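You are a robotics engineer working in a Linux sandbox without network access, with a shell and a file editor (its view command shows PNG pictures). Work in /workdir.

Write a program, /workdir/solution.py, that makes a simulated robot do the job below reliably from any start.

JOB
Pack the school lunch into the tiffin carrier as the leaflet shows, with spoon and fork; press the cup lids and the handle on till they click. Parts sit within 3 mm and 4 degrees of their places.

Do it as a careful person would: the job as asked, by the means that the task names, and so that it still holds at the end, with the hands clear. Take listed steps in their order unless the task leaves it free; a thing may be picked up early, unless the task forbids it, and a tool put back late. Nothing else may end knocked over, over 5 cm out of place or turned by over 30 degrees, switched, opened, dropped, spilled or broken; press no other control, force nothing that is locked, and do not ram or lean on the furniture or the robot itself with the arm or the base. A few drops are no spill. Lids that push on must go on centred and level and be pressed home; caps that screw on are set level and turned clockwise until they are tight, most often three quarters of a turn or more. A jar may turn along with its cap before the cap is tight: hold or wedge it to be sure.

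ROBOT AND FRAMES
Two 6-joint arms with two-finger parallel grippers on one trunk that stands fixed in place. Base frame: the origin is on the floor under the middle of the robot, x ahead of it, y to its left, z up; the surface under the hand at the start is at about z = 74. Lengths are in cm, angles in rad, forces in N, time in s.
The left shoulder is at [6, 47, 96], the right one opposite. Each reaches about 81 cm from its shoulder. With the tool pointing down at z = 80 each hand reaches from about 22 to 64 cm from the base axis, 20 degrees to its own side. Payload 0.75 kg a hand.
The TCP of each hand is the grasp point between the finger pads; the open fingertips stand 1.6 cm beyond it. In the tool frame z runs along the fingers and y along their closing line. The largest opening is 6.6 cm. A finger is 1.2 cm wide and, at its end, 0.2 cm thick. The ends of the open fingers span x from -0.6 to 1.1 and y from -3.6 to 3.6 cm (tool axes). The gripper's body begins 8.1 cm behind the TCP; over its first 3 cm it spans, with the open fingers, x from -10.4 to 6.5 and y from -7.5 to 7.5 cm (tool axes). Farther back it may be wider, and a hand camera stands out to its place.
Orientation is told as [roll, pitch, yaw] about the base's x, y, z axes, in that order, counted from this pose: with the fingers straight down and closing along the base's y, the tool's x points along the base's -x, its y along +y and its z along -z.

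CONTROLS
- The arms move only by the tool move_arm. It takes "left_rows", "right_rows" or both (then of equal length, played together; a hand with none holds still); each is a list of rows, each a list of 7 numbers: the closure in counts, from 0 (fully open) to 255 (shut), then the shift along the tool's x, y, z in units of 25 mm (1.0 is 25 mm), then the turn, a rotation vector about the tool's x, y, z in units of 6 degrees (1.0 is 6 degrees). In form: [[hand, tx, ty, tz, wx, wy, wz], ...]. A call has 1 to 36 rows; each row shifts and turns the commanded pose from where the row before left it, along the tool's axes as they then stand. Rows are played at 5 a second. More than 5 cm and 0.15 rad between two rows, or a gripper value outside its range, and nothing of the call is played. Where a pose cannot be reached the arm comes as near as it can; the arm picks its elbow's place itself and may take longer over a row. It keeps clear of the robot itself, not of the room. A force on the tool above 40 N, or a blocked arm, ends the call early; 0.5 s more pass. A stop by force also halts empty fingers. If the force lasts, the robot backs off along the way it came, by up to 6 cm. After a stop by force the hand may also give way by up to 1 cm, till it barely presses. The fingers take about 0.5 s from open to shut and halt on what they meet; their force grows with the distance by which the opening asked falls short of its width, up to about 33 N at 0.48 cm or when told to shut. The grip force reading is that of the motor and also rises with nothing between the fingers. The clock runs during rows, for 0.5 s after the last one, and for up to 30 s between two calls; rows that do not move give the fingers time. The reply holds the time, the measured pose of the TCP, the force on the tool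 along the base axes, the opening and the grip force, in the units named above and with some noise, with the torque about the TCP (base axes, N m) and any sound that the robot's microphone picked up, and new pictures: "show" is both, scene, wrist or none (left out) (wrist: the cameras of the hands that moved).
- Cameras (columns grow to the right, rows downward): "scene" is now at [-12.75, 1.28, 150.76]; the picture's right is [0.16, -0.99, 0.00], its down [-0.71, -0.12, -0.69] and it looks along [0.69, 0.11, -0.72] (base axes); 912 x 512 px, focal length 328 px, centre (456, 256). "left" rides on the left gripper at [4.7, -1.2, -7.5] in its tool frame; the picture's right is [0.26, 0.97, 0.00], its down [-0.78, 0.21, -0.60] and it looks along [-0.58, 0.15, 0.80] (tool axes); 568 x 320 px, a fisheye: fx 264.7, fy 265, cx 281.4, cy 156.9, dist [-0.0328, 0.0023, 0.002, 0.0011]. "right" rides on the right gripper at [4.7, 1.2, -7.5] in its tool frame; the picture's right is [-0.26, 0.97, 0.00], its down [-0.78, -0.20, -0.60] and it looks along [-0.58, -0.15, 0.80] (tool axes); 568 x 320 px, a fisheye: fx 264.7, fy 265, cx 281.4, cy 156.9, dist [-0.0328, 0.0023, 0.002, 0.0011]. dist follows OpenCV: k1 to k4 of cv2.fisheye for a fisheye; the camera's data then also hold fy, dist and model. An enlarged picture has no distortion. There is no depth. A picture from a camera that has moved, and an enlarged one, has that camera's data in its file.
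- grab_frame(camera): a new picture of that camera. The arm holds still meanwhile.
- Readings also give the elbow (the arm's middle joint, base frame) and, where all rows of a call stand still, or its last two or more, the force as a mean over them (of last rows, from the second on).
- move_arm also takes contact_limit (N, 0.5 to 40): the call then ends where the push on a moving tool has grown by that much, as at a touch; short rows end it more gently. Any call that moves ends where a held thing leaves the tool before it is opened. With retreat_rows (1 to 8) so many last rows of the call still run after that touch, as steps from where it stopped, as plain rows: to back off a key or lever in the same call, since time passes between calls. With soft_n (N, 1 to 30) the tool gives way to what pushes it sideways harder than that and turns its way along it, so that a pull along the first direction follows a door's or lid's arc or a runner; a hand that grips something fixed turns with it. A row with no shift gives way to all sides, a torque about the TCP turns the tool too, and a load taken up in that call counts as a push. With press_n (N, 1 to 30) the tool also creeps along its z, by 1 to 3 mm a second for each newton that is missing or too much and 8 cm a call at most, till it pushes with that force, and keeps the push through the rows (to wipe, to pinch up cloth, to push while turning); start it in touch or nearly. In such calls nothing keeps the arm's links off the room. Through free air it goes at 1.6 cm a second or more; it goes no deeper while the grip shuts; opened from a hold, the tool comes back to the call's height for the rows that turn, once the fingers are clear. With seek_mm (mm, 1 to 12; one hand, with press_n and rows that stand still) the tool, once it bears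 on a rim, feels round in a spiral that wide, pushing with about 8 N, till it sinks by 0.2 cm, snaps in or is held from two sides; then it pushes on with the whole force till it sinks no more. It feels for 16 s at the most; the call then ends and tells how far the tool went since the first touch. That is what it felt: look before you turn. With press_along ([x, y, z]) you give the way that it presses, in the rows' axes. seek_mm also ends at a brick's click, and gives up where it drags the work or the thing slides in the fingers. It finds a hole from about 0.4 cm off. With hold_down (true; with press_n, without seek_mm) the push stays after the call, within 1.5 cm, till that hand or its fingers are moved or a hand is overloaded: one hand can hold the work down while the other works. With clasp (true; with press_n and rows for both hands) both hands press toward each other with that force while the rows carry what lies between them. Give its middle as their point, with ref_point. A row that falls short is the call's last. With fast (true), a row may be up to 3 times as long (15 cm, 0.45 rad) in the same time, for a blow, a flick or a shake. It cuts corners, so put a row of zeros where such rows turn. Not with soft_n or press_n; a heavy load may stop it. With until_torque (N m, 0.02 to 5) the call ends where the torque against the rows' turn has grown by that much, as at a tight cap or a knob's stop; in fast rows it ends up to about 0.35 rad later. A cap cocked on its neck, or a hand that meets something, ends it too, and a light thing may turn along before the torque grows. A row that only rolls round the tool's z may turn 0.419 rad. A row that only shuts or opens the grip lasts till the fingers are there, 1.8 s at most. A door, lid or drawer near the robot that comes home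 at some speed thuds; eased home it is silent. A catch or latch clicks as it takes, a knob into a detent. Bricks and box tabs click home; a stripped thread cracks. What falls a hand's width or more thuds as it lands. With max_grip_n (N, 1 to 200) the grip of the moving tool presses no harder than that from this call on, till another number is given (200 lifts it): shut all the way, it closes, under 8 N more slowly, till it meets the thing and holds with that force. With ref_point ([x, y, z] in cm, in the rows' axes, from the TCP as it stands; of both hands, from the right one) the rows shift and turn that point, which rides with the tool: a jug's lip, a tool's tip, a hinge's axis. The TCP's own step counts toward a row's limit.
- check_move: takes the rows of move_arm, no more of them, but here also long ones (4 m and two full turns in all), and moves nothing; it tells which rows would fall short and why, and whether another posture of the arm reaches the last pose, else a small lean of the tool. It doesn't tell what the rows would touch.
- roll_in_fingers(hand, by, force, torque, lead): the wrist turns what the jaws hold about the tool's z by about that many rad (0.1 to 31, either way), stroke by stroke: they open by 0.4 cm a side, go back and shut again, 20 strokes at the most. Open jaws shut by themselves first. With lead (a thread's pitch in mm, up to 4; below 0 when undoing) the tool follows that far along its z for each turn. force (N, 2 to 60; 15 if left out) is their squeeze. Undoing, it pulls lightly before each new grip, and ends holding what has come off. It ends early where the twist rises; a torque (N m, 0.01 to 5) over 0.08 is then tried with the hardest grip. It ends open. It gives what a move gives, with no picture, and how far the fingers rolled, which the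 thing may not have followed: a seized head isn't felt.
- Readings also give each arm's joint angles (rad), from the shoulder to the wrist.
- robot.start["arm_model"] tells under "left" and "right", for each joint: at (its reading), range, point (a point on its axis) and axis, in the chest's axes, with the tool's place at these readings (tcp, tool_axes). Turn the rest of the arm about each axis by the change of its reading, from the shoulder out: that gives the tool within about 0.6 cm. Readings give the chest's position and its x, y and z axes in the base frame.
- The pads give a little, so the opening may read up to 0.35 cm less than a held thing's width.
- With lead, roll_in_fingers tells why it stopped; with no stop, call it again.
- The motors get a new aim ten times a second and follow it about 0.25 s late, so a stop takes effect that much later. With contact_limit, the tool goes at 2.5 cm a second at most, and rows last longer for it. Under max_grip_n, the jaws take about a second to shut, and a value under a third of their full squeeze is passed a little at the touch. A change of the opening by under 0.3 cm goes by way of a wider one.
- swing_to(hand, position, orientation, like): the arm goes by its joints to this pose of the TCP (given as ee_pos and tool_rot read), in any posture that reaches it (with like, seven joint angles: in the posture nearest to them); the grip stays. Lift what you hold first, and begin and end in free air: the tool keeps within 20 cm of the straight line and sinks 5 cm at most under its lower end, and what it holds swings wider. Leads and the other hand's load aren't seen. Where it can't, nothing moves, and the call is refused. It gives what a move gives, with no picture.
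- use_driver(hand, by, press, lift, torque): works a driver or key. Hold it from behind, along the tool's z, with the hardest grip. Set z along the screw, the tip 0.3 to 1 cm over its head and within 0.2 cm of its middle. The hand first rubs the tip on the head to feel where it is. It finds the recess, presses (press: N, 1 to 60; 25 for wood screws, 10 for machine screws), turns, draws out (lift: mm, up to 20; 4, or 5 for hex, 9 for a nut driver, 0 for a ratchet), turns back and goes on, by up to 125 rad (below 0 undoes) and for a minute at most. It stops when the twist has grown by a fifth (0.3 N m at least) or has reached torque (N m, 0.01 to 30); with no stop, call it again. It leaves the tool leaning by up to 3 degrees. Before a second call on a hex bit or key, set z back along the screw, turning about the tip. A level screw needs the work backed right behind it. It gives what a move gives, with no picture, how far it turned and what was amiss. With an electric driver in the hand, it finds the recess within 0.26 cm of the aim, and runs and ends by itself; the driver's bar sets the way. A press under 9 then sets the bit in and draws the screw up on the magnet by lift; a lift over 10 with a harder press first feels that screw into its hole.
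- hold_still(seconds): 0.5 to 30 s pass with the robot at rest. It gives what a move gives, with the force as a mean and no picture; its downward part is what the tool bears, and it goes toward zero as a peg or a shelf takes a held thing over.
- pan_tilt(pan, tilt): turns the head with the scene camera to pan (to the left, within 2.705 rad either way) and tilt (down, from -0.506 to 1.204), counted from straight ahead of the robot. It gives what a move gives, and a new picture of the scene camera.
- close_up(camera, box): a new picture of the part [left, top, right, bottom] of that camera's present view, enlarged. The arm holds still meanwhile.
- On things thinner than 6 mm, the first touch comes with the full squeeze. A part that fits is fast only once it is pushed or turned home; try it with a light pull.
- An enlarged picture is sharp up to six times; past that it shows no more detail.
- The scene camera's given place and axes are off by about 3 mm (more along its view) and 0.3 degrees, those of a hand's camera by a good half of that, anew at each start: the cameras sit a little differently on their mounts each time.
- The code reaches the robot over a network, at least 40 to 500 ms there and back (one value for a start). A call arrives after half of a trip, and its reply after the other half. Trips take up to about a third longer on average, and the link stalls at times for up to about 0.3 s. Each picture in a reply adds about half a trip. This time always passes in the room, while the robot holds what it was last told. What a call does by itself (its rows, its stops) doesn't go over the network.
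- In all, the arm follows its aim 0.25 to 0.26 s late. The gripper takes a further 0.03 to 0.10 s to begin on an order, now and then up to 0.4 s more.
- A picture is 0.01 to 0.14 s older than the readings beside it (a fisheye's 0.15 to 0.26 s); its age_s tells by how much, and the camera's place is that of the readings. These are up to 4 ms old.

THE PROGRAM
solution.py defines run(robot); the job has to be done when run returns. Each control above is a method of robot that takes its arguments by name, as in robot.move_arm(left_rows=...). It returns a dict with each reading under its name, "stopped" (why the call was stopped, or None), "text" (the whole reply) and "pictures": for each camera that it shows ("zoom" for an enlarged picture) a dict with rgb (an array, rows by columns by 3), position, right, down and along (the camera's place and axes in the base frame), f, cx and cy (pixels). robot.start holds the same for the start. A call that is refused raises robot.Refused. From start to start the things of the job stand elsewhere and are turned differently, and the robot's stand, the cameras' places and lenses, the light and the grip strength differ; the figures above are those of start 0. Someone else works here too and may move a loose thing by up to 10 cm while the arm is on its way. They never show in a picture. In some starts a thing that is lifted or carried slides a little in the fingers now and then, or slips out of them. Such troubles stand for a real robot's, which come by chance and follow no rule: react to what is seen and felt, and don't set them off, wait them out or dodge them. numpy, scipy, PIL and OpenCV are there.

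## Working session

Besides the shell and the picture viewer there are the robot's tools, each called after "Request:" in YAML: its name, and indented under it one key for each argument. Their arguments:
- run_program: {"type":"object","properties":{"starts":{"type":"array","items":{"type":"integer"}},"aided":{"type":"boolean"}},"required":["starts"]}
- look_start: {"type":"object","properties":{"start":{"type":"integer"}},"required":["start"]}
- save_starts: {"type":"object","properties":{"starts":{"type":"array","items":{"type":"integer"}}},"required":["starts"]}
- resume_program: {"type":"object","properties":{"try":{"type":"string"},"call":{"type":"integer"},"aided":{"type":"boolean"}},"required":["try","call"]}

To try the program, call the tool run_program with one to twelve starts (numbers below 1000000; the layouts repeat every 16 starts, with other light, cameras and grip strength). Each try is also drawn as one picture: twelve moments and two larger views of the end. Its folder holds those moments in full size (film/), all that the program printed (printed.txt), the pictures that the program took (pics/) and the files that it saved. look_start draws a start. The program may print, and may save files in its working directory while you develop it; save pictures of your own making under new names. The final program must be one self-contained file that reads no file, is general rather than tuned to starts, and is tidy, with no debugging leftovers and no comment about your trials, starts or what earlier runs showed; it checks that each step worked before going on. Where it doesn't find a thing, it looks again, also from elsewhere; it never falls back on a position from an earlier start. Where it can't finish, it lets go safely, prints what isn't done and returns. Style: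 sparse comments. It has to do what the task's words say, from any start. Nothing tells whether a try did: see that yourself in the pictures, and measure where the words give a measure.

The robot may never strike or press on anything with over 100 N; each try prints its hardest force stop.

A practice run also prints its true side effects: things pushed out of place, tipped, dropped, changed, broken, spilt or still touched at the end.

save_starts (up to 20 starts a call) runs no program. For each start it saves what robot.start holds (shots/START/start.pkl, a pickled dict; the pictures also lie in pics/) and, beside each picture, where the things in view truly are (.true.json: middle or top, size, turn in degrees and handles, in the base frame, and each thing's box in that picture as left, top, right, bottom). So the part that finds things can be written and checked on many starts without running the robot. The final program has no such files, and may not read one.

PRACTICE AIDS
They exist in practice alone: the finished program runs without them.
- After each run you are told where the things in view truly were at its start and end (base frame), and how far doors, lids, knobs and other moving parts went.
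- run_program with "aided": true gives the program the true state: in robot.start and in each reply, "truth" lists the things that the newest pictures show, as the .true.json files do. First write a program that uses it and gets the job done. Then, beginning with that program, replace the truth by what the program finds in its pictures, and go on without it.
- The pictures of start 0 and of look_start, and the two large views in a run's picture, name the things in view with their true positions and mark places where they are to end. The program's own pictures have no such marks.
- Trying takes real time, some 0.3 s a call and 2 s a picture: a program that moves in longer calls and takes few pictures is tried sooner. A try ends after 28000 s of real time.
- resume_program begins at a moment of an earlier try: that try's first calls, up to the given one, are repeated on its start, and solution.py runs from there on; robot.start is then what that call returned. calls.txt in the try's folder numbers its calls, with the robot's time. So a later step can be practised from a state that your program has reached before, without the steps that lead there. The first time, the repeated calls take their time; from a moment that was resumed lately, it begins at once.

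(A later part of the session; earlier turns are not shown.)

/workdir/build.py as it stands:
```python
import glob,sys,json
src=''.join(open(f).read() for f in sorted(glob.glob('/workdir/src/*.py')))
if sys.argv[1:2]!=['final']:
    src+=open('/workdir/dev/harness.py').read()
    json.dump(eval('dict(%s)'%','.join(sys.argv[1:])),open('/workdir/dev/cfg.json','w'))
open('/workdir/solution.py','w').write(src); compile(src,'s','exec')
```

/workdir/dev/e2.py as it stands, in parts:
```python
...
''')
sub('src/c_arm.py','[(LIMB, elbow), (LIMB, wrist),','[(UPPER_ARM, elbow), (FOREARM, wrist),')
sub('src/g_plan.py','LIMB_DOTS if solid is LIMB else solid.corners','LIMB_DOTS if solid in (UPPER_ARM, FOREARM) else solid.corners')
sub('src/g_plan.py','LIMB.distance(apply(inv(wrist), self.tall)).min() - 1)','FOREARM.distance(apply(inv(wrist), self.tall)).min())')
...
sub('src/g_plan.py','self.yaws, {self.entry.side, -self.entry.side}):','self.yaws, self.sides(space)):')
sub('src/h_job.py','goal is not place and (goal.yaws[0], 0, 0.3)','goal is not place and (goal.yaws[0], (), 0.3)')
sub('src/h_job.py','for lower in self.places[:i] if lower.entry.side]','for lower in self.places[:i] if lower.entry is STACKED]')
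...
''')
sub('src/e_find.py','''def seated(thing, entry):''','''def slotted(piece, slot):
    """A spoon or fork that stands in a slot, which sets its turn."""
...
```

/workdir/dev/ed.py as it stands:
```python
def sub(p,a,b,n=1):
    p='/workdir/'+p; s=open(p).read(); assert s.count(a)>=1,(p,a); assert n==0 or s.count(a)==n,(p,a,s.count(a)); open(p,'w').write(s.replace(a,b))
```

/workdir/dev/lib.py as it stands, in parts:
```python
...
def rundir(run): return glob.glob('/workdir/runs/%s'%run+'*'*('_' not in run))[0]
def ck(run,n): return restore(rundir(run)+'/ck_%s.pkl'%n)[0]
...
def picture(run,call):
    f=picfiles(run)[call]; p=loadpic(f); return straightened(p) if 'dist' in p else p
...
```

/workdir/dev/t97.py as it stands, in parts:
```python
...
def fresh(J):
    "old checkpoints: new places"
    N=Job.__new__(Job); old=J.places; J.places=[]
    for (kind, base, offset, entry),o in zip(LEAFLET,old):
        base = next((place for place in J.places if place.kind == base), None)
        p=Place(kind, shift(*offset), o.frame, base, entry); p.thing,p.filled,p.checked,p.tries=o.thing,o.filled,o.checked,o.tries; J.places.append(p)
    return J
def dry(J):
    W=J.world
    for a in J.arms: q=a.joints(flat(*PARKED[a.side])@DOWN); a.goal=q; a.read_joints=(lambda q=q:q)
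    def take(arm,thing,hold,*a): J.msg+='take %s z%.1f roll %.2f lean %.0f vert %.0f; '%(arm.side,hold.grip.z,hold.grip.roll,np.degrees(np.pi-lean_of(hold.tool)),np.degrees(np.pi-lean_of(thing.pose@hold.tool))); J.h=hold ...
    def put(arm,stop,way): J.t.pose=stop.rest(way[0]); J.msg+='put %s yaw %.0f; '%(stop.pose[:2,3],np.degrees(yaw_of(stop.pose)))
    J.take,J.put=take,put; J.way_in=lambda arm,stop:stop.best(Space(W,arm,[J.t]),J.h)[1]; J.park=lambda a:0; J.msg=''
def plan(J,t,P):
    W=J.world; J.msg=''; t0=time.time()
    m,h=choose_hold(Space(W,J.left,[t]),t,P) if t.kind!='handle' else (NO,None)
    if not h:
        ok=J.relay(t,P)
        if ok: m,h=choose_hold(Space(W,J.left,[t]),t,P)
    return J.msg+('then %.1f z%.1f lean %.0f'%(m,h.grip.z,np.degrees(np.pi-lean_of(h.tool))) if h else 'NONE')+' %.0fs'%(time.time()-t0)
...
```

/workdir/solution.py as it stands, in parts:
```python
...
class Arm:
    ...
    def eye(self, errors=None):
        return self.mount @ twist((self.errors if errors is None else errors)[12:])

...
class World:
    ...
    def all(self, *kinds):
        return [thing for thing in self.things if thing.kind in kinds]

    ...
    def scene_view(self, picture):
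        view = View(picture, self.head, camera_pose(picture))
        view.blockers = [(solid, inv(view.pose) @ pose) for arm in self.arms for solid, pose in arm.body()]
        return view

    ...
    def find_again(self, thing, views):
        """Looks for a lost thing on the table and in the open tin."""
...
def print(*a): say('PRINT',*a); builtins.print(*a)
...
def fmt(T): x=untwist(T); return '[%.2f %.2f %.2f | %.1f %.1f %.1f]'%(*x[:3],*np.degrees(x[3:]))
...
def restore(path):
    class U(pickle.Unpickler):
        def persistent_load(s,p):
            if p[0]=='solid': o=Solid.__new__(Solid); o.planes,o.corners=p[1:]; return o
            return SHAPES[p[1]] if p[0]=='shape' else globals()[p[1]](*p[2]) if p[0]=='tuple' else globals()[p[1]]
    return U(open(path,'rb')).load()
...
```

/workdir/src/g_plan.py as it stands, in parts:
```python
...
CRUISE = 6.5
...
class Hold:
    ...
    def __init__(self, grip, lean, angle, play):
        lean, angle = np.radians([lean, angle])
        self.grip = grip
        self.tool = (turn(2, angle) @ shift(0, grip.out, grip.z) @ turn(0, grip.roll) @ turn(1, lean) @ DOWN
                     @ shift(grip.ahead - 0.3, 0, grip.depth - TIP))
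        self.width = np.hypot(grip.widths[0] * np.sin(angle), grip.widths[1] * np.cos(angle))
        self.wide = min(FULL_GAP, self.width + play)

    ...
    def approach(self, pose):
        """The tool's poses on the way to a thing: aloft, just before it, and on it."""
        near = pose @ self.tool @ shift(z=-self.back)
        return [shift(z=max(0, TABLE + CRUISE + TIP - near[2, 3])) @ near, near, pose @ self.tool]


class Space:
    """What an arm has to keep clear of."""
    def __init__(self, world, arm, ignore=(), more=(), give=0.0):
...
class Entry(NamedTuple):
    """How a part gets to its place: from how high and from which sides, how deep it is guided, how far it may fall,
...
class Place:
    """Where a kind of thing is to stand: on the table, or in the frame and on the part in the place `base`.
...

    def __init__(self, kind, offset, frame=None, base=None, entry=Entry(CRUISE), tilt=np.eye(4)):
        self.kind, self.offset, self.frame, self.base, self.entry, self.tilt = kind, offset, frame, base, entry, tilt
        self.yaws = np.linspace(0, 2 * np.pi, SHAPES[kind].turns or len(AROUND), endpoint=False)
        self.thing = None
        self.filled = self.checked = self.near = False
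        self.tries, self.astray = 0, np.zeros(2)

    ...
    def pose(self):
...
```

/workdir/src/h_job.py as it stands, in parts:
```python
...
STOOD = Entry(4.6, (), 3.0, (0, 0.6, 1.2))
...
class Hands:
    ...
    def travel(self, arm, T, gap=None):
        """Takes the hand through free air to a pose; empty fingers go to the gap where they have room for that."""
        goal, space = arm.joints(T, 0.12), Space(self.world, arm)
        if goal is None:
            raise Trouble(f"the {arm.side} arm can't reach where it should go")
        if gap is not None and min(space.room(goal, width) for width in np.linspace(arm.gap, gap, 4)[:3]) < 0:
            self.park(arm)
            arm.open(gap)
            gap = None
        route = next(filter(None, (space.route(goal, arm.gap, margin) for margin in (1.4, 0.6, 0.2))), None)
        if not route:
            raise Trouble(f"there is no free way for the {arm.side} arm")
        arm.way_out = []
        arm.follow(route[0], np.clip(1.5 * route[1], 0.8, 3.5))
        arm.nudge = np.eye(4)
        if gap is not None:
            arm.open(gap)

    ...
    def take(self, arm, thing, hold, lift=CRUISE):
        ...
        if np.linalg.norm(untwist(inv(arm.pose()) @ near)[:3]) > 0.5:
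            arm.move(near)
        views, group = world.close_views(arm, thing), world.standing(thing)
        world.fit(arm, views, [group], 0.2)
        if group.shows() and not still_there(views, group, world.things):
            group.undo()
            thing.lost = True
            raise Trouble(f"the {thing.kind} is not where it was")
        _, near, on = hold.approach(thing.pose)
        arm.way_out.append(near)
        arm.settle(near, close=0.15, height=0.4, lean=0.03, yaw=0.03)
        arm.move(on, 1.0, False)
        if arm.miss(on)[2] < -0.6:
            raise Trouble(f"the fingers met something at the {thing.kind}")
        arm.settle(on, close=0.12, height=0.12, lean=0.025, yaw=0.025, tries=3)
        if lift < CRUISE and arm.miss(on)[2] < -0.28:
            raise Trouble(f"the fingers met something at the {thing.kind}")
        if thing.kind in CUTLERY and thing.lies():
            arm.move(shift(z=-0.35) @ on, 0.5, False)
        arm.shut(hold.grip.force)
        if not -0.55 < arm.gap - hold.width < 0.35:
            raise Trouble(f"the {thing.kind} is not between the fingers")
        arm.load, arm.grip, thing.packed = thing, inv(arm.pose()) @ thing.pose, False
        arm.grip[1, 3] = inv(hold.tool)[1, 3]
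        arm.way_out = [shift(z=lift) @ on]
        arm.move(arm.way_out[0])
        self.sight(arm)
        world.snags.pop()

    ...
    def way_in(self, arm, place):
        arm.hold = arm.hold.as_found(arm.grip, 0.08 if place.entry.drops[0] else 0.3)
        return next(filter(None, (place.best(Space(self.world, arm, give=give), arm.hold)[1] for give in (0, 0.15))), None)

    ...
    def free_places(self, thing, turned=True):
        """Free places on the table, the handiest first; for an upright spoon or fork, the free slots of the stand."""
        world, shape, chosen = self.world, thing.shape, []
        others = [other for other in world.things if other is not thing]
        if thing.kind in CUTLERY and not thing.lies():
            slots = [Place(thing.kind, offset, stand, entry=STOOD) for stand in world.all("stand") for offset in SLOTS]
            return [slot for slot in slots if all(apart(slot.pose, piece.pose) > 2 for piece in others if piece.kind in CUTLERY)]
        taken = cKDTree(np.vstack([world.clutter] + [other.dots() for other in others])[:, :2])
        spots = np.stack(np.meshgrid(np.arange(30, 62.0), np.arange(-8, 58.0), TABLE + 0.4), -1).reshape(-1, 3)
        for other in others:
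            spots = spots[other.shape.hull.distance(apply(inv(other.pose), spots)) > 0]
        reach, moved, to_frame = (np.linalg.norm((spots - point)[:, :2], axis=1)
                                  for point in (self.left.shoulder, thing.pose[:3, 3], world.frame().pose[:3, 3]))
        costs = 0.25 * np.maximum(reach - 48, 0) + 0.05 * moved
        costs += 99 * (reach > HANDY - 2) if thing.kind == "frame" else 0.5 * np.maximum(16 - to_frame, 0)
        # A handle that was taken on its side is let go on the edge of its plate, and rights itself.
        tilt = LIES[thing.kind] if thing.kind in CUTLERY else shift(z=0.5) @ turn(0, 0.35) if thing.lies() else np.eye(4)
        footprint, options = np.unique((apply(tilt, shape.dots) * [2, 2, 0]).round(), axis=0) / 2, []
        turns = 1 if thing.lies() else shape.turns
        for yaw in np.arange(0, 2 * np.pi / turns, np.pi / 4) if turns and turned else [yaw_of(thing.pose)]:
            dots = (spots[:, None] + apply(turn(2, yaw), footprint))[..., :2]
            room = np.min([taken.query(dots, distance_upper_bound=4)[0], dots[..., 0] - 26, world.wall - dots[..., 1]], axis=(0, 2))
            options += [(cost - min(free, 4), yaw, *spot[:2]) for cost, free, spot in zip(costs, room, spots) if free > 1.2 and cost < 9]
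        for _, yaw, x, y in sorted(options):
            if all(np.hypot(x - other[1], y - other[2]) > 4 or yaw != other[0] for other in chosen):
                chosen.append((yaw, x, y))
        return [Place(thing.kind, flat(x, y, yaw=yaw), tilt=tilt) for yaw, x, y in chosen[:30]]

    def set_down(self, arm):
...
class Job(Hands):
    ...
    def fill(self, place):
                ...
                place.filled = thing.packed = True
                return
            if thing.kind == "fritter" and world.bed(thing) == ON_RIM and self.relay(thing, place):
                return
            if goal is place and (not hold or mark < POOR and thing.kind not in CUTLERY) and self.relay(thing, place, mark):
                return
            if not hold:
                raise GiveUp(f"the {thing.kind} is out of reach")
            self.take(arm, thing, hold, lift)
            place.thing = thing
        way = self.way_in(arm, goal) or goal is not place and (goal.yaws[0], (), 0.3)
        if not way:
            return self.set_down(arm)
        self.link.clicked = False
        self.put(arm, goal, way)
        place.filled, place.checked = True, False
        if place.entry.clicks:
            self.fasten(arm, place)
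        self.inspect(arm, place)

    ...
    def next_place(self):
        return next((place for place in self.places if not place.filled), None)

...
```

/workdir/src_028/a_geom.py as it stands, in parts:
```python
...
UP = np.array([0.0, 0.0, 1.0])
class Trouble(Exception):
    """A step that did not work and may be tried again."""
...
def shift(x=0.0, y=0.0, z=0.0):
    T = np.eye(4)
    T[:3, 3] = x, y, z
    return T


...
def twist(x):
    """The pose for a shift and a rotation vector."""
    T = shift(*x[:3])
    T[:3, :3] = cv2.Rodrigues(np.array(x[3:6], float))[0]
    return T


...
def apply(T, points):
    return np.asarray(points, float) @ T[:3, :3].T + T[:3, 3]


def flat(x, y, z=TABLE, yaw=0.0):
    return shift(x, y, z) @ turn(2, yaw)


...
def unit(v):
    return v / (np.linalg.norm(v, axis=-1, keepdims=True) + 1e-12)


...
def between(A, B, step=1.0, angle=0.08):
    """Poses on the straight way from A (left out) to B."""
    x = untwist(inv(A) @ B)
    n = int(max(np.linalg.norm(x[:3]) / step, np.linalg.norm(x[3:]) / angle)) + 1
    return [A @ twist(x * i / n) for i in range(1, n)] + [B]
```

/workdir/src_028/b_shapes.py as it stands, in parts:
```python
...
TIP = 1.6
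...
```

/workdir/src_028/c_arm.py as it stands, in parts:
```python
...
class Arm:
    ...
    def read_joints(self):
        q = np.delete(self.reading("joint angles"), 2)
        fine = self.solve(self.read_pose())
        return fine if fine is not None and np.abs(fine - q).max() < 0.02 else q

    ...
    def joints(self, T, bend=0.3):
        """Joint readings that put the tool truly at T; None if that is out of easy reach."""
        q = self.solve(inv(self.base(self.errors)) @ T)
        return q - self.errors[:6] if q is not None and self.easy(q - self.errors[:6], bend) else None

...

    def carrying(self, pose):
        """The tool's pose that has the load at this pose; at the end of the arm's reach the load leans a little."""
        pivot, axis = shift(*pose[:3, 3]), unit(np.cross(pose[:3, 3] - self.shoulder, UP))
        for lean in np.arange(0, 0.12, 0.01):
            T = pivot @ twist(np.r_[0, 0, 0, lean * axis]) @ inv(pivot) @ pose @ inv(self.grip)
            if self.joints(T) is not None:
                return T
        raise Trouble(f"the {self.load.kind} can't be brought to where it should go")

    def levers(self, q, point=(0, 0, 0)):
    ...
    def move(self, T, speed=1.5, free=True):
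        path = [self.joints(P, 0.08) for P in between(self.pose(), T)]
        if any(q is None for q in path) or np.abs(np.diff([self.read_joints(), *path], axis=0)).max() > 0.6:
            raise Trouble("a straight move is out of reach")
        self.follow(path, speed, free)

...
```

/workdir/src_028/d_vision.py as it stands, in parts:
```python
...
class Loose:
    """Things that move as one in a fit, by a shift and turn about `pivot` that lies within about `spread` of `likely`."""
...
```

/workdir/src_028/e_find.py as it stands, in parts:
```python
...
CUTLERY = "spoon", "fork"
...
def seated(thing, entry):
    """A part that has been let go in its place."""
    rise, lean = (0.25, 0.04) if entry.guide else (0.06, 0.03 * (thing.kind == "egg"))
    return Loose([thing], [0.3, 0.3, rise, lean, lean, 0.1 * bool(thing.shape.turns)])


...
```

```bash
cd /workdir/runs; grep -E "^ (24[6-9]|2[5-9][0-9]|30[0-9]) " 028_start53/log.txt | grep -E "TAKE|PUT|error|PLACED|TRUTH" | cut -c1-330 | head -20; echo; grep -E "^ (2[2-9][0-9]|30[0-9]|31[0-9]|32[0-9]|33[0-9]|34[0-9]) " 028_start61/log.txt | grep -E "TAKE|PUT|error|PLACED|TRUTH|PRINT|push|lower|grip off|REPLY" | cut -c1-330 | head -60
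```

```text
 246  523.3   error closed cup [0.13 0.31 0.02] aside 0.34 h 0.02 lean 0.0 yaw 0.0
 246  523.3   error stew cup [ 0.12 -0.24  0.03] aside 0.27 h 0.03 lean 0.0 yaw 0.0
 246  523.3 PLACED cup lid True try 2
 246  523.3 TRUTH frame [57.7, 27.1, 83.8] yaw 176.0 tilt 0.0 mine [58.11 27.09] -4.2 | plain tin [ 0.11 -0.09] z[ 5.4 11. ] yaw -38 tilt 0 | stew cup [-2.49 -0.27] z[6.2 9.3] yaw -50 tilt 0 | sauce cup [2.89 0.2 ] z[6.2 9.3] yaw 104 tilt 0 | egg [0.12 2.51] z[3.2 5.1] yaw -180 tilt 0 | egg [ 0.18 -2.59] z[3.2 5.1] yaw 1 tilt 0 
 246  523.3 TAKE left closed cup [61.08 27.14 80.22] lean 14 w 5.0/5.5
 258  543.7 PUT closed cup [60.97 26.84 80.2 ] way 0.31 () 0
 266  552.5   error closed cup [-0.07 -0.01  0.02] aside 0.07 h 0.02 lean 0.0 yaw 0.0
 266  552.5 PLACED sauce cup True try 3
 266  552.5 TRUTH frame [57.7, 27.1, 83.8] yaw 176.0 tilt 0.0 mine [58.11 27.11] -4.0 | plain tin [ 0.11 -0.09] z[ 5.4 11. ] yaw -38 tilt 0 | stew cup [-2.49 -0.27] z[6.2 9.3] yaw -50 tilt 0 | sauce cup [ 2.71 -0.11] z[6.2 9.3] yaw 104 tilt 0 | egg [0.12 2.51] z[3.2 5.1] yaw -180 tilt 0 | egg [ 0.18 -2.59] z[3.2 5.1] yaw 1 tilt 
 266  552.5 TAKE left stew cup [55.59 26.99 80.24] lean 13 w 4.4/5.0
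 281  579.0 PUT stew cup [55.42 27.21 80.2 ] way -2.46 () 0
 292  590.8   error stew cup [-0.11  0.07  0.04] aside 0.13 h 0.04 lean 0.0 yaw 0.0
 292  590.8   error closed cup [-0.07  0.01 -0.  ] aside 0.07 h -0.00 lean 0.0 yaw 0.0
 292  590.8 PLACED stew cup True try 2
 292  590.8 TRUTH frame [57.7, 27.1, 83.8] yaw 176.0 tilt 0.0 mine [58.13 27.12] -4.0 | plain tin [0. 0.] z[ 5.4 11. ] yaw -38 tilt 0 | stew cup [-2.81  0.1 ] z[6.2 9.3] yaw -50 tilt 0 | sauce cup [ 2.71 -0.01] z[6.2 9.3] yaw 103 tilt 0 | egg [0.12 2.51] z[3.2 5.1] yaw -180 tilt 0 | egg [ 0.18 -2.59] z[3.2 5.1] yaw 1 tilt 0 | no
 292  590.8 TAKE left cup lid [32.9  19.57 73.99] lean 8 w 5.0/6.6
 305  619.2 PUT cup lid [55.17 27.28 82.4 ] way 5.06 () 0

 225  455.4 PRINT Trying again: the cup lid has slid in the fingers.
 226  458.9 TRUTH frame [52.2, 22.0, 83.8] yaw 0.0 tilt 0.0 mine [52.29 21.92] 0.3 | plain tin [ 0.2 -0.1] z[ 5.4 11. ] yaw 66 tilt 0 | stew cup [-2.7 -0.1] z[6.2 9.3] yaw 123 tilt 0 | sauce cup [2.9 0. ] z[6.2 9.3] yaw 99 tilt 0 | egg [ 0.1 -2.6] z[3.2 5.1] yaw -180 tilt 0 | egg [0.2 2.5] z[3.2 5.1] yaw 0 tilt 0 | noodle tin [0
 226  458.9 PUT cup lid [55.27 22.05 82.4 ] way 4.36 () 0
 235  476.0   lower True (0, 0)
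 237  478.4   push 8 [54.9  21.8  84.68] F [-3.8, 3.3, 8.4] gap 5.0
 238  479.4 REPLY move_arm None heard: snap
 238  479.4   push 14 [54.89 21.81 84.59] F [5.2, -3.8, 13.8] gap 4.99
 243  484.3   error closed cup [ 0.03  0.33 -0.06] aside 0.33 h -0.06 lean 0.0 yaw 0.0
 243  484.3   error stew cup [ 0.2  -0.26  0.01] aside 0.33 h 0.01 lean 0.0 yaw 0.0
 247  490.5   error closed cup [-0.07  0.32 -0.  ] aside 0.33 h -0.00 lean 0.0 yaw 0.0
 247  490.5   error stew cup [ 0.1  -0.27  0.06] aside 0.29 h 0.06 lean 0.0 yaw 0.0
 247  490.5 PLACED cup lid True try 2
 247  490.5 TRUTH frame [52.5, 21.9, 83.8] yaw -1.0 tilt 0.0 mine [52.61 21.86] -1.7 | plain tin [0.2 0. ] z[ 5.4 11. ] yaw 65 tilt 0 | stew cup [-2.5  -0.24] z[6.2 9.3] yaw 122 tilt 0 | sauce cup [2.8  0.25] z[6.2 9.3] yaw 98 tilt 0 | egg [ 0.15 -2.6 ] z[3.2 5.1] yaw 179 tilt 0 | egg [0.26 2.5 ] z[3.2 5.1] yaw -1 tilt 0 | noodl
 247  490.5 TAKE left closed cup [55.35 22.05 80.2 ] lean 20 w 5.0/5.5
 262  513.3   grip off [0.17 0.03 0.06 | 0.7 0.5 -0.2] gap 5.08
 262  513.3 PUT closed cup [55.44 21.75 80.2 ] way 0.22 () 0
 267  518.4   lower True (0, 0)
 271  521.4   error closed cup [-0.    0.03  0.04] aside 0.03 h 0.04 lean 0.0 yaw 0.0
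 271  521.4 PLACED sauce cup True try 2
 271  521.4 TRUTH frame [52.5, 21.9, 83.8] yaw -2.0 tilt 0.0 mine [52.63 21.86] -1.7 | plain tin [ 0.2  -0.09] z[ 5.4 11. ] yaw 66 tilt 0 | stew cup [-2.49 -0.29] z[6.2 9.3] yaw 123 tilt 0 | sauce cup [2.9 0. ] z[6.2 9.3] yaw 99 tilt 0 | egg [ 0.19 -2.59] z[3.2 5.1] yaw -180 tilt 0 | egg [0.21 2.51] z[3.2 5.1] yaw 0 tilt 0 | noo
 271  521.4 TAKE left stew cup [50.07 21.61 80.26] lean 21 w 4.4/5.0
 282  542.0   grip off [0.10 -0.01 0.04 | 0.5 1.3 -0.2] gap 4.26
 282  542.0 PUT stew cup [49.94 21.98 80.2 ] way 0.57 () 0
 290  550.1   lower True (0, 0)
 294  553.4   error stew cup [-0.03  0.04  0.07] aside 0.05 h 0.07 lean 0.0 yaw 0.0
 294  553.4   error closed cup [0.04 0.05 0.03] aside 0.06 h 0.03 lean 0.0 yaw 0.0
 294  553.4 PLACED stew cup True try 2
 294  553.4 TRUTH frame [52.5, 21.9, 83.8] yaw -2.0 tilt 0.0 mine [52.62 21.87] -1.6 | plain tin [ 0.2  -0.09] z[ 5.4 11. ] yaw 66 tilt 0 | stew cup [-2.7   0.01] z[6.2 9.3] yaw 122 tilt 0 | sauce cup [2.9 0. ] z[6.2 9.3] yaw 99 tilt 0 | egg [ 0.19 -2.59] z[3.2 5.1] yaw -180 tilt 0 | egg [0.21 2.51] z[3.2 5.1] yaw 0 tilt 0 | noo
 295  590.8 TAKE right cup lid [ 36.66 -16.29  74.  ] lean 8 w 5.0/6.6
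 307  605.5   grip off [0.09 0.02 0.09 | 0.2 -1.3 -0.1] gap 5.05
 307  605.5 PUT cup lid [34.  8. 74.] way 1.05 () 0
 314  619.5   lower True (0, 0)
 317  627.6 TRUTH frame [52.5, 21.9, 83.8] yaw -2.0 tilt 0.0 mine [52.62 21.9 ] -1.4 | plain tin [ 0.2  -0.09] z[ 5.4 11. ] yaw 66 tilt 0 | stew cup [-2.7   0.01] z[6.2 9.3] yaw 122 tilt 0 | sauce cup [2.9 0. ] z[6.2 9.3] yaw 99 tilt 0 | egg [ 0.19 -2.59] z[3.2 5.1] yaw -180 tilt 0 | egg [0.21 2.51] z[3.2 5.1] yaw 0 tilt 0 | noo
 317  627.6 TAKE left cup lid [34.  8. 74.] lean 8 w 5.0/6.6
 332  656.7   grip off [-0.07 0.02 -0.00 | -0.0 -2.3 0.5] gap 5.04
 332  656.7 PUT cup lid [50.   21.94 82.4 ] way 5.06 () 0
 346  679.2 REPLY move_arm None heard: snap
 346  679.2   lower True (0, 0)
```

```bash
cd /workdir; cat > /tmp/e1.py <<'E'
from ed import sub
sub('src/c_arm.py','''    def carrying(self, pose):
        """The tool's pose that has the load at this pose; at the end of the arm's reach the load leans a little."""
        pivot, axis = shift(*pose[:3, 3]), unit(np.cross(pose[:3, 3] - self.shoulder, UP))
        for lean in np.arange(0, 0.12, 0.01):
            T = pivot @ twist(np.r_[0, 0, 0, lean * axis]) @ inv(pivot) @ pose @ inv(self.grip)
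            if self.joints(T) is not None:
                return T
        raise Trouble(f"the {self.load.kind} can't be brought to where it should go")
''','''    def reaching(self, T, point=(0, 0, TIP), bend=0.12):
        """The tool's pose T; at the end of the arm's reach, it leans a little about a point of the tool."""
        pivot = shift(*apply(T, point))
        axis = unit(np.cross(pivot[:3, 3] - self.shoulder, UP))
        for lean in np.arange(0, 0.12, 0.01):
            leaning = pivot @ twist(np.r_[0, 0, 0, lean * axis]) @ inv(pivot) @ T
            if self.joints(leaning, bend) is not None:
                return leaning
        raise Trouble(f"the {self.side} arm can't reach where it should go")

    def carrying(self, pose):
        """The tool's pose that has the load at this pose."""
        return self.reaching(pose @ inv(self.grip), self.grip[:3, 3], 0.3)
''')
sub('src/c_arm.py','''        path = [self.joints(P, 0.08) for P in between(self.pose(), T)]
        if any(q is None for q in path) or np.abs(np.diff([self.read_joints(), *path], axis=0)).max() > 0.6:
''','''        path = [self.joints(self.reaching(P, bend=0.08), 0.08) for P in between(self.pose(), T)]
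        if np.abs(np.diff([self.read_joints(), *path], axis=0)).max() > 0.6:
''')
sub('src/h_job.py','''        goal, space = arm.joints(T, 0.12), Space(self.world, arm)
        if goal is None:
            raise Trouble(f"the {arm.side} arm can't reach where it should go")
''','''        goal, space = arm.joints(arm.reaching(T), 0.12), Space(self.world, arm)
''')
sub('src/h_job.py','''        _, near, on = hold.approach(thing.pose)
        arm.way_out.append(near)
''','''        near, on = map(arm.reaching, hold.approach(thing.pose)[1:])
        lifted = arm.reaching(shift(z=lift) @ on)
        arm.way_out.append(near)
''')
sub('src/h_job.py','''        arm.way_out = [shift(z=lift) @ on]
        arm.move(arm.way_out[0])
''','''        arm.way_out = [lifted]
        arm.move(lifted)
''')
sub('src/h_job.py','''        return [Place(thing.kind, flat(x, y, yaw=yaw), tilt=tilt) for yaw, x, y in chosen[:30]]
''','''        entry = Entry(CRUISE, drops=(0, 0.4, 0.8) if thing.kind in CUTLERY else (0,))
        return [Place(thing.kind, flat(x, y, yaw=yaw), entry=entry, tilt=tilt) for yaw, x, y in chosen[:30]]
''')
sub('src/g_plan.py','base=None, entry=Entry(CRUISE), tilt','base=None, entry=None, tilt')
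sub('src/e_find.py','''    return Loose([thing], [0.3, 0.3, rise, lean, lean, 0.1 * bool(thing.shape.turns)])
''','''    return Loose([thing], [0.3, 0.3, rise, lean, lean, 0.01 if thing.kind in CUTLERY else 0.1 * bool(thing.shape.turns)])
''')
E
cd dev; PYTHONPATH=. python3 /tmp/e1.py; grep -n "Place(" ../src/*.py
```

```text
../src/h_job.py:258:            slots = [Place(thing.kind, offset, stand, entry=STOOD) for stand in world.all("stand") for offset in SLOTS]
../src/h_job.py:280:        return [Place(thing.kind, flat(x, y, yaw=yaw), entry=entry, tilt=tilt) for yaw, x, y in chosen[:30]]
../src/h_job.py:359:            self.places.append(Place(kind, shift(*offset), None, base, entry))
```

```bash
cd /workdir; cat > /tmp/e1.py <<'E'
from ed import sub
sub('src/g_plan.py','def __init__(self, kind, offset, frame=None, base=None, entry=None, tilt=np.eye(4)):','def __init__(self, kind, offset, entry, frame=None, base=None, tilt=np.eye(4)):')
sub('src/h_job.py','Place(thing.kind, offset, stand, entry=STOOD)','Place(thing.kind, offset, STOOD, stand)')
sub('src/h_job.py','flat(x, y, yaw=yaw), entry=entry, tilt=tilt)','flat(x, y, yaw=yaw), entry, tilt=tilt)')
sub('src/h_job.py','Place(kind, shift(*offset), None, base, entry)','Place(kind, shift(*offset), entry, base=base)')
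sub('src/h_job.py','''            self.take(arm, thing, hold, lift)
            place.thing = thing
''','''            try:
                self.take(arm, thing, hold, lift)
            finally:
                place.thing = arm.load or place.thing
''')
sub('dev/t97.py','Place(kind, shift(*offset), o.frame, base, entry)','Place(kind, shift(*offset), entry, o.frame, base)')
E
cd dev; PYTHONPATH=. python3 /tmp/e1.py; cat > t101.py <<'E'
from t97 import *
J=ck('028_start53',548); L=J.left
for z in range(8):
    T=shift(z=z)@L.pose(); R=L.reaching(T); print(z,fmt(inv(T)@R),L.joints(R,.1))
J=restore(rundir('028_start50')+'/ck_598.pkl')[0]; W=J.world; t=W.all('fork')[0]
W.find_again(t,[W.scene_view(picture('028_start50',599))]); dry(J); print(plan(J,t,J.next_place()))
h=J.h; R=J.right; R.load=t; R.hold=h; R.grip=twist([.23,.08,-.71,0,np.radians(-7.8),0])@inv(h.tool); del J.way_in
print([J.way_in(R,p) for p in J.free_places(t)[:6]])
E
export OMP_NUM_THREADS=1 OPENBLAS_NUM_THREADS=1; python3 t101.py; cd ..; python3 -m pyflakes solution.py 2>/dev/null | head
```

```text
0 [-0.00 0.00 0.00 | -0.0 -0.0 -0.0] [ 1.06  1.03  0.54 -0.03  1.61 -2.31]
1 [-0.00 0.00 0.00 | -0.0 -0.0 -0.0] [ 1.06  1.03  0.5  -0.03  1.64 -2.31]
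2 [-0.00 -0.00 0.00 | -0.0 -0.0 -0.0] [ 1.06  1.04  0.45 -0.03  1.69 -2.32]
3 [0.00 0.00 0.00 | -0.0 -0.0 -0.0] [ 1.06  1.06  0.38 -0.03  1.74 -2.32]
4 [-0.01 -0.01 0.00 | -0.4 0.4 -0.0] [ 1.06  1.05  0.37 -0.03  1.75 -2.32]
5 [-0.02 -0.02 0.00 | -0.8 0.8 -0.0] [ 1.06  1.04  0.34 -0.04  1.77 -2.32]
6 [-0.05 -0.05 0.00 | -1.6 1.6 -0.1] [ 1.06  1.    0.4  -0.04  1.74 -2.32]
7 [-0.06 -0.06 0.00 | -2.0 2.0 -0.1] [ 1.06  0.99  0.37 -0.04  1.76 -2.32]
take right z4.5 roll 0.00 lean 90 vert 0; put [31.  5.] yaw 90; then -5.3 z10.6 lean 39 64s
[None, (np.float64(3.141592653589793), (), 0.8), None, None, None, None]
```

```bash
cd /workdir; sed -i 's/drops=(0, 0.4, 0.8) if thing.kind/drops=(0, 0.5, 1.0) if thing.kind/' src/h_job.py; python3 build.py cpu=4000
```

```text
(no output)
```

Request:
run_program:
  starts: [64,67,68,71,73,75,74]
  aided: true

```text
start 64: the program ran to its end; ended at 1311 s after 586 calls; force stops 0; side effects: none; picture: runs/029_start64/film.png
truly, at the start (base frame, cm): tiffin carrier frame middle [52.9, 22.5, 83.8], turned -90.0 degrees; noodle tin middle [58.3, 38.6, 76.8], turned 89.0 degrees; plain tin middle [59.6, 55.2, 76.8], turned 147.0 degrees; divided tin middle [57.4, 5.4, 76.8], turned 107.0 degrees; tiffin carrier lid middle [52.3, -9.4, 75.4], turned 86.0 degrees; boiled egg half middle [42.3, 47.1, 75.3], turned -154.0 degrees; boiled egg half middle [42.4, 39.2, 75.3], turned 56.0 degrees; sweet rice fritter middle [40.1, 62.6, 75.4], turned 105.0 degrees; sweet rice fritter middle [41.2, 20.4, 75.4], turned 0.0 degrees; sweet rice fritter middle [46.5, 58.2, 75.4], turned -89.0 degrees; sweet rice fritter middle [30.4, 59.7, 75.4], turned -15.0 degrees; stew cup middle [42.8, 11.3, 75.5], turned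 167.0 degrees; sauce cup middle [45.2, 4.6, 75.5], turned 92.0 degrees; tiffin spoon middle [31.1, -9.3, 81.1], turned -105.0 degrees; tiffin fork middle [37.3, -11.0, 81.1], turned -105.0 degrees; carrier handle middle [33.8, 23.4, 76.4], turned -90.0 degrees
truly, at the end (base frame, cm): tiffin carrier frame middle [53.0, 22.4, 83.8], turned -90.0 degrees; noodle tin middle [53.0, 22.4, 77.2], turned 168.0 degrees; plain tin middle [53.0, 22.4, 82.2], turned 67.0 degrees; divided tin middle [53.0, 22.4, 87.2], turned 90.0 degrees; tiffin carrier lid middle [53.1, 22.4, 90.8], turned 136.0 degrees; sweet rice fritter middle [50.9, 24.6, 86.6], turned 116.0 degrees; sweet rice fritter middle [50.8, 20.3, 86.6], turned 40.0 degrees; tiffin spoon middle [52.9, 30.1, 89.0], turned -89.0 degrees; tiffin fork middle [52.8, 14.8, 89.0], turned -90.0 degrees; carrier handle middle [53.0, 22.4, 94.7], turned 90.0 degrees; fine-holed die middle [34.4, -33.9, 76.3], turned 90.0 degrees; threaded spindle middle [34.4, -50.0, 79.6], turned 90.0 degrees; wide-holed die middle [34.4, -42.1, 76.3], turned 90.0 degrees; star die middle [34.4, -25.7, 76.3], turned 90.0 degrees; wooden die board middle [34.4, -37.5, 75.8], turned -90.0 degrees; brass thumb nut middle [42.4, -31.5, 74.7], turned 90.0 degrees
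left: []

start 67: the program ran to its end; ended at 1621 s after 715 calls; force stops 0; side effects: none; picture: runs/029_start67/film.png
truly, at the start (base frame, cm): tiffin carrier frame middle [52.9, 22.5, 83.8], turned -90.0 degrees; noodle tin middle [59.5, 38.7, 76.8], turned 89.0 degrees; plain tin middle [56.0, 53.4, 76.8], turned 98.0 degrees; divided tin middle [59.1, 5.7, 76.8], turned 106.0 degrees; tiffin carrier lid middle [59.4, -11.0, 75.4], turned 88.0 degrees; boiled egg half middle [30.5, 30.1, 75.0], turned -145.0 degrees; boiled egg half middle [47.3, 34.8, 75.0], turned -93.0 degrees; sweet rice fritter middle [28.8, 44.6, 75.4], turned 18.0 degrees; sweet rice fritter middle [32.6, 38.1, 75.9], turned 105.0 degrees; sweet rice fritter middle [37.8, 48.5, 75.8], turned -54.0 degrees; sweet rice fritter middle [32.5, 60.0, 75.4], turned -30.0 degrees; stew cup middle [32.7, 2.2, 75.5], turned -165.0 degrees; sauce cup middle [44.4, 5.8, 75.5], turned 37.0 degrees; tiffin spoon middle [34.7, -8.1, 81.1], turned -89.0 degrees; tiffin fork middle [41.1, -8.0, 81.1], turned -89.0 degrees; carrier handle middle [40.6, 23.1, 76.4], turned 85.0 degrees
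truly, at the end (base frame, cm): tiffin carrier frame middle [52.9, 22.5, 83.8], turned -90.0 degrees; noodle tin middle [52.9, 22.4, 77.2], turned 20.0 degrees; plain tin middle [53.0, 22.4, 82.2], turned 1.0 degrees; divided tin middle [53.0, 22.3, 87.2], turned 91.0 degrees; tiffin carrier lid middle [52.9, 22.4, 90.8], turned 140.0 degrees; boiled egg half middle [50.4, 22.4, 78.1], turned 90.0 degrees; tiffin spoon middle [53.0, 30.3, 89.0], turned -90.0 degrees; tiffin fork middle [53.0, 14.9, 89.0], turned -90.0 degrees; carrier handle middle [52.9, 22.5, 94.7], turned -90.0 degrees; fine-holed die middle [34.4, -33.9, 76.3], turned 90.0 degrees; threaded spindle middle [34.4, -50.0, 79.6], turned 90.0 degrees; wide-holed die middle [34.4, -42.1, 76.3], turned 90.0 degrees; star die middle [34.4, -25.7, 76.3], turned 90.0 degrees; wooden die board middle [34.4, -37.5, 75.8], turned -90.0 degrees; brass thumb nut middle [42.4, -31.5, 74.7], turned 90.0 degrees; rice dough roll middle [45.9, -22.0, 77.1], turned 90.0 degrees
Trying again: something has been moved.
Trying again: the left arm was stopped: stopped in row 30 (left hand): the held thing left the tool; the commanded pose is now the measured one.
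Trying again: the egg is not where it was.
Trying again: the egg is not where it was.
Trying again: the egg is not where it was.
Trying again: the left arm was stopped: stopped in row 8 (left hand): the held thing left the tool; the commanded pose is now the measured one.
Trying again: the left arm is held up by something.
left: []

start 68: the program ran to its end; ended at 1400 s after 705 calls; force stops 0; side effects: none; picture: runs/029_start68/film.png
truly, at the start (base frame, cm): tiffin carrier frame middle [52.9, 22.5, 83.8], turned -90.0 degrees; noodle tin middle [59.8, 40.2, 76.8], turned 87.0 degrees; plain tin middle [53.7, 55.7, 76.8], turned 93.0 degrees; divided tin middle [61.1, 5.1, 76.8], turned 102.0 degrees; tiffin carrier lid middle [50.0, -10.0, 75.4], turned 91.0 degrees; boiled egg half middle [48.9, 38.9, 75.0], turned 88.0 degrees; boiled egg half middle [29.5, 26.8, 75.0], turned -84.0 degrees; sweet rice fritter middle [34.5, 53.3, 75.8], turned -73.0 degrees; sweet rice fritter middle [43.7, 28.9, 75.4], turned -165.0 degrees; sweet rice fritter middle [40.6, 57.3, 75.6], turned -60.0 degrees; sweet rice fritter middle [29.1, 35.5, 75.4], turned -84.0 degrees; stew cup middle [39.2, 12.3, 75.5], turned -173.0 degrees; sauce cup middle [32.7, 3.8, 75.5], turned -47.0 degrees; tiffin spoon middle [33.5, -7.8, 81.1], turned -72.0 degrees; tiffin fork middle [39.6, -5.8, 81.1], turned -72.0 degrees; carrier handle middle [36.6, 25.3, 76.4], turned 73.0 degrees
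truly, at the end (base frame, cm): tiffin carrier frame middle [52.9, 22.3, 83.8], turned -92.0 degrees; noodle tin middle [52.9, 22.4, 77.2], turned 18.0 degrees; plain tin middle [52.9, 22.3, 82.2], turned 3.0 degrees; divided tin middle [52.9, 22.4, 87.2], turned 88.0 degrees; tiffin carrier lid middle [52.9, 22.3, 90.8], turned 129.0 degrees; tiffin spoon middle [53.0, 29.9, 89.0], turned -92.0 degrees; tiffin fork middle [52.7, 14.7, 89.0], turned -91.0 degrees; carrier handle middle [52.9, 22.3, 94.7], turned 89.0 degrees; fine-holed die middle [34.4, -33.9, 76.3], turned 90.0 degrees; threaded spindle middle [34.4, -50.0, 79.6], turned 90.0 degrees; wide-holed die middle [34.4, -42.1, 76.3], turned 90.0 degrees; star die middle [34.4, -25.7, 76.3], turned 90.0 degrees; wooden die board middle [34.4, -37.5, 75.8], turned -90.0 degrees; brass thumb nut middle [42.4, -31.5, 74.7], turned 90.0 degrees; rice dough roll middle [45.9, -22.0, 77.1], turned 90.0 degrees; three-legged press stand middle [53.8, -37.5, 78.7], turned -90.0 degrees
Trying again: the cup lid has slid in the fingers.
Trying again: the cup lid has slid in the fingers.
left: []

start 71: the program ran to its end; ended at 1207 s after 606 calls; force stops 0; side effects: none; picture: runs/029_start71/film.png
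truly, at the start (base frame, cm): tiffin carrier frame middle [54.1, 22.6, 83.8], turned -89.0 degrees; noodle tin middle [55.5, 39.5, 76.8], turned 85.0 degrees; plain tin middle [59.5, 53.3, 76.8], turned 89.0 degrees; divided tin middle [57.9, 5.5, 76.8], turned 110.0 degrees; tiffin carrier lid middle [61.2, -11.2, 75.4], turned 89.0 degrees; boiled egg half middle [34.4, 48.6, 75.3], turned -99.0 degrees; boiled egg half middle [33.1, 32.4, 75.0], turned -26.0 degrees; sweet rice fritter middle [28.7, 46.9, 75.4], turned 178.0 degrees; sweet rice fritter middle [34.8, 20.1, 75.4], turned 14.0 degrees; sweet rice fritter middle [48.9, 58.4, 75.4], turned 64.0 degrees; sweet rice fritter middle [40.9, 45.0, 75.8], turned -60.0 degrees; stew cup middle [42.0, 8.7, 75.5], turned 61.0 degrees; sauce cup middle [34.3, -17.3, 75.5], turned -151.0 degrees; tiffin spoon middle [30.8, -9.6, 81.1], turned -89.0 degrees; tiffin fork middle [37.2, -9.5, 81.1], turned -89.0 degrees; carrier handle middle [43.9, 21.6, 76.4], turned -85.0 degrees
truly, at the end (base frame, cm): tiffin carrier frame middle [54.1, 22.6, 83.8], turned -89.0 degrees; noodle tin middle [54.1, 22.6, 77.2], turned -53.0 degrees; plain tin middle [54.1, 22.6, 82.2], turned 0.0 degrees; divided tin middle [54.2, 22.5, 87.2], turned 92.0 degrees; tiffin carrier lid middle [54.3, 22.6, 90.8], turned -168.0 degrees; stew cup middle [54.2, 25.3, 81.7], turned -169.0 degrees; tiffin spoon middle [54.0, 30.1, 89.0], turned -89.0 degrees; tiffin fork middle [54.1, 15.1, 89.0], turned -89.0 degrees; carrier handle middle [54.1, 22.6, 94.7], turned -90.0 degrees; fine-holed die middle [34.4, -33.9, 76.3], turned 90.0 degrees; threaded spindle middle [34.4, -50.0, 79.6], turned 90.0 degrees; wide-holed die middle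 [34.4, -42.1, 76.3], turned 90.0 degrees; star die middle [34.4, -25.7, 76.3], turned 90.0 degrees; wooden die board middle [34.4, -37.5, 75.8], turned -90.0 degrees; brass thumb nut middle [42.4, -31.5, 74.7], turned 90.0 degrees; rice dough roll middle [45.9, -22.0, 77.1], turned 90.0 degrees
left: []

start 73: the program ran to its end; ended at 1119 s after 494 calls; force stops 0; side effects: none; picture: runs/029_start73/film.png
truly, at the start (base frame, cm): tiffin carrier frame middle [55.7, 23.4, 83.8], turned -89.0 degrees; noodle tin middle [57.2, 39.5, 76.8], turned 91.0 degrees; plain tin middle [53.0, 55.5, 76.8], turned 89.0 degrees; divided tin middle [58.3, 5.9, 76.8], turned 108.0 degrees; tiffin carrier lid middle [60.4, -9.7, 75.4], turned 91.0 degrees; boiled egg half middle [32.2, 58.9, 75.0], turned -87.0 degrees; boiled egg half middle [40.9, 38.4, 75.3], turned -90.0 degrees; sweet rice fritter middle [32.3, 29.7, 75.4], turned -78.0 degrees; sweet rice fritter middle [34.6, 43.4, 75.8], turned -18.0 degrees; sweet rice fritter middle [40.9, 51.6, 75.8], turned -130.0 degrees; sweet rice fritter middle [65.7, 52.9, 75.4], turned -105.0 degrees; stew cup middle [39.1, 7.9, 75.5], turned -9.0 degrees; sauce cup middle [35.6, -15.0, 75.5], turned -68.0 degrees; tiffin spoon middle [34.3, -6.4, 81.1], turned -102.0 degrees; tiffin fork middle [40.6, -7.8, 81.1], turned -102.0 degrees; carrier handle middle [41.9, 19.7, 76.4], turned 86.0 degrees
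truly, at the end (base frame, cm): tiffin carrier frame middle [55.9, 23.3, 83.8], turned -88.0 degrees; noodle tin middle [55.9, 23.3, 77.2], turned 173.0 degrees; plain tin middle [55.8, 23.4, 82.2], turned 11.0 degrees; divided tin middle [55.7, 23.4, 87.2], turned 93.0 degrees; tiffin carrier lid middle [65.5, -3.4, 75.4], turned 91.0 degrees; sweet rice fritter middle [53.7, 21.2, 86.6], turned 4.0 degrees; sweet rice fritter middle [57.9, 25.7, 86.6], turned -146.0 degrees; sweet rice fritter middle [58.0, 21.3, 86.6], turned -8.0 degrees; sweet rice fritter middle [53.7, 25.4, 86.6], turned 17.0 degrees; tiffin spoon middle [34.3, -6.4, 81.1], turned -102.0 degrees; tiffin fork middle [40.6, -7.8, 81.1], turned -102.0 degrees; carrier handle middle [41.9, 19.7, 76.4], turned 86.0 degrees; fine-holed die middle [34.4, -33.9, 76.3], turned 90.0 degrees; threaded spindle middle [34.4, -50.0, 79.6], turned 90.0 degrees; wide-holed die middle [34.4, -42.1, 76.3], turned 90.0 degrees; star die middle [34.4, -25.7, 76.3], turned 90.0 degrees
Trying again: something has been moved.
Stopping: the lid is out of reach
left: ['lid', 'handle', 'spoon', 'fork']

start 75: the program ran to its end; ended at 1353 s after 679 calls; force stops 0; side effects: none; picture: runs/029_start75/film.png
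truly, at the start (base frame, cm): tiffin carrier frame middle [57.5, 23.2, 83.8], turned -92.0 degrees; noodle tin middle [62.2, 40.3, 76.8], turned 90.0 degrees; plain tin middle [61.4, 55.1, 76.8], turned 99.0 degrees; divided tin middle [62.7, 5.8, 76.8], turned 106.0 degrees; tiffin carrier lid middle [63.3, -11.4, 75.4], turned 94.0 degrees; boiled egg half middle [37.3, 16.8, 75.0], turned -161.0 degrees; boiled egg half middle [70.5, 21.0, 75.0], turned -76.0 degrees; sweet rice fritter middle [41.8, 44.2, 75.8], turned -158.0 degrees; sweet rice fritter middle [45.8, 36.0, 75.9], turned -96.0 degrees; sweet rice fritter middle [46.4, 61.5, 75.4], turned -128.0 degrees; sweet rice fritter middle [52.1, 37.7, 75.4], turned -31.0 degrees; stew cup middle [36.8, 28.7, 75.5], turned 113.0 degrees; sauce cup middle [39.9, -14.4, 75.5], turned 29.0 degrees; tiffin spoon middle [37.3, -6.7, 81.1], turned -95.0 degrees; tiffin fork middle [43.7, -7.3, 81.1], turned -95.0 degrees; carrier handle middle [44.2, 19.7, 76.4], turned 90.0 degrees
truly, at the end (base frame, cm): tiffin carrier frame middle [57.6, 23.2, 83.8], turned -92.0 degrees; noodle tin middle [57.7, 23.1, 77.2], turned 141.0 degrees; plain tin middle [57.7, 23.2, 82.2], turned 18.0 degrees; divided tin middle [57.8, 23.2, 87.2], turned 90.0 degrees; tiffin carrier lid middle [57.9, 23.1, 90.8], turned 142.0 degrees; sweet rice fritter middle [55.6, 25.3, 86.6], turned -148.0 degrees; stew cup middle [57.8, 26.0, 81.7], turned 172.0 degrees; tiffin spoon middle [58.0, 30.9, 89.0], turned -92.0 degrees; tiffin fork middle [57.4, 15.5, 89.0], turned -92.0 degrees; carrier handle middle [57.6, 23.2, 94.7], turned -92.0 degrees; fine-holed die middle [39.4, -33.9, 76.3], turned 90.0 degrees; threaded spindle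 middle [39.4, -50.0, 79.6], turned 90.0 degrees; wide-holed die middle [39.4, -42.1, 76.3], turned 90.0 degrees; star die middle [39.4, -25.7, 76.3], turned 90.0 degrees; wooden die board middle [39.4, -37.5, 75.8], turned -90.0 degrees; brass thumb nut middle [47.4, -31.5, 74.7], turned 90.0 degrees
left: []

start 74: the program ran to its end; ended at 1374 s after 658 calls; force stops 0; side effects: none; picture: runs/029_start74/film.png
truly, at the start (base frame, cm): tiffin carrier frame middle [53.5, 23.1, 83.8], turned -91.0 degrees; noodle tin middle [57.9, 40.2, 76.8], turned 87.0 degrees; plain tin middle [53.8, 55.8, 76.8], turned 112.0 degrees; divided tin middle [56.7, 6.2, 76.8], turned 101.0 degrees; tiffin carrier lid middle [54.4, -9.9, 75.4], turned 92.0 degrees; boiled egg half middle [31.5, 62.1, 75.0], turned 62.0 degrees; boiled egg half middle [39.1, 59.7, 75.0], turned 174.0 degrees; sweet rice fritter middle [28.4, 44.9, 75.4], turned 92.0 degrees; sweet rice fritter middle [40.4, 32.6, 75.6], turned 9.0 degrees; sweet rice fritter middle [42.4, 26.6, 75.4], turned -11.0 degrees; sweet rice fritter middle [32.7, 28.8, 75.4], turned 70.0 degrees; stew cup middle [30.2, 20.9, 75.5], turned -18.0 degrees; sauce cup middle [36.8, -15.6, 75.5], turned 128.0 degrees; tiffin spoon middle [34.4, -6.0, 81.1], turned -91.0 degrees; tiffin fork middle [40.8, -6.2, 81.1], turned -91.0 degrees; carrier handle middle [42.0, 14.3, 76.4], turned -114.0 degrees
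truly, at the end (base frame, cm): tiffin carrier frame middle [53.6, 23.1, 83.8], turned -91.0 degrees; noodle tin middle [53.6, 23.2, 77.2], turned -25.0 degrees; plain tin middle [53.6, 23.2, 82.2], turned 29.0 degrees; divided tin middle [53.6, 23.2, 87.2], turned 88.0 degrees; tiffin carrier lid middle [53.6, 23.1, 90.8], turned 150.0 degrees; tiffin spoon middle [53.6, 30.7, 89.0], turned 88.0 degrees; tiffin fork middle [53.2, 15.4, 89.0], turned -92.0 degrees; carrier handle middle [53.6, 23.1, 94.7], turned 89.0 degrees; fine-holed die middle [34.4, -33.9, 76.3], turned 90.0 degrees; threaded spindle middle [34.4, -50.0, 79.6], turned 90.0 degrees; wide-holed die middle [34.4, -42.1, 76.3], turned 90.0 degrees; star die middle [34.4, -25.7, 76.3], turned 90.0 degrees; wooden die board middle [34.4, -37.5, 75.8], turned -90.0 degrees; brass thumb nut middle [42.4, -31.5, 74.7], turned 90.0 degrees; rice dough roll middle [45.9, -22.0, 77.1], turned 90.0 degrees; three-legged press stand middle [53.8, -37.5, 78.7], turned -90.0 degrees
Trying again: the cup lid is not where it was.
left: []
```

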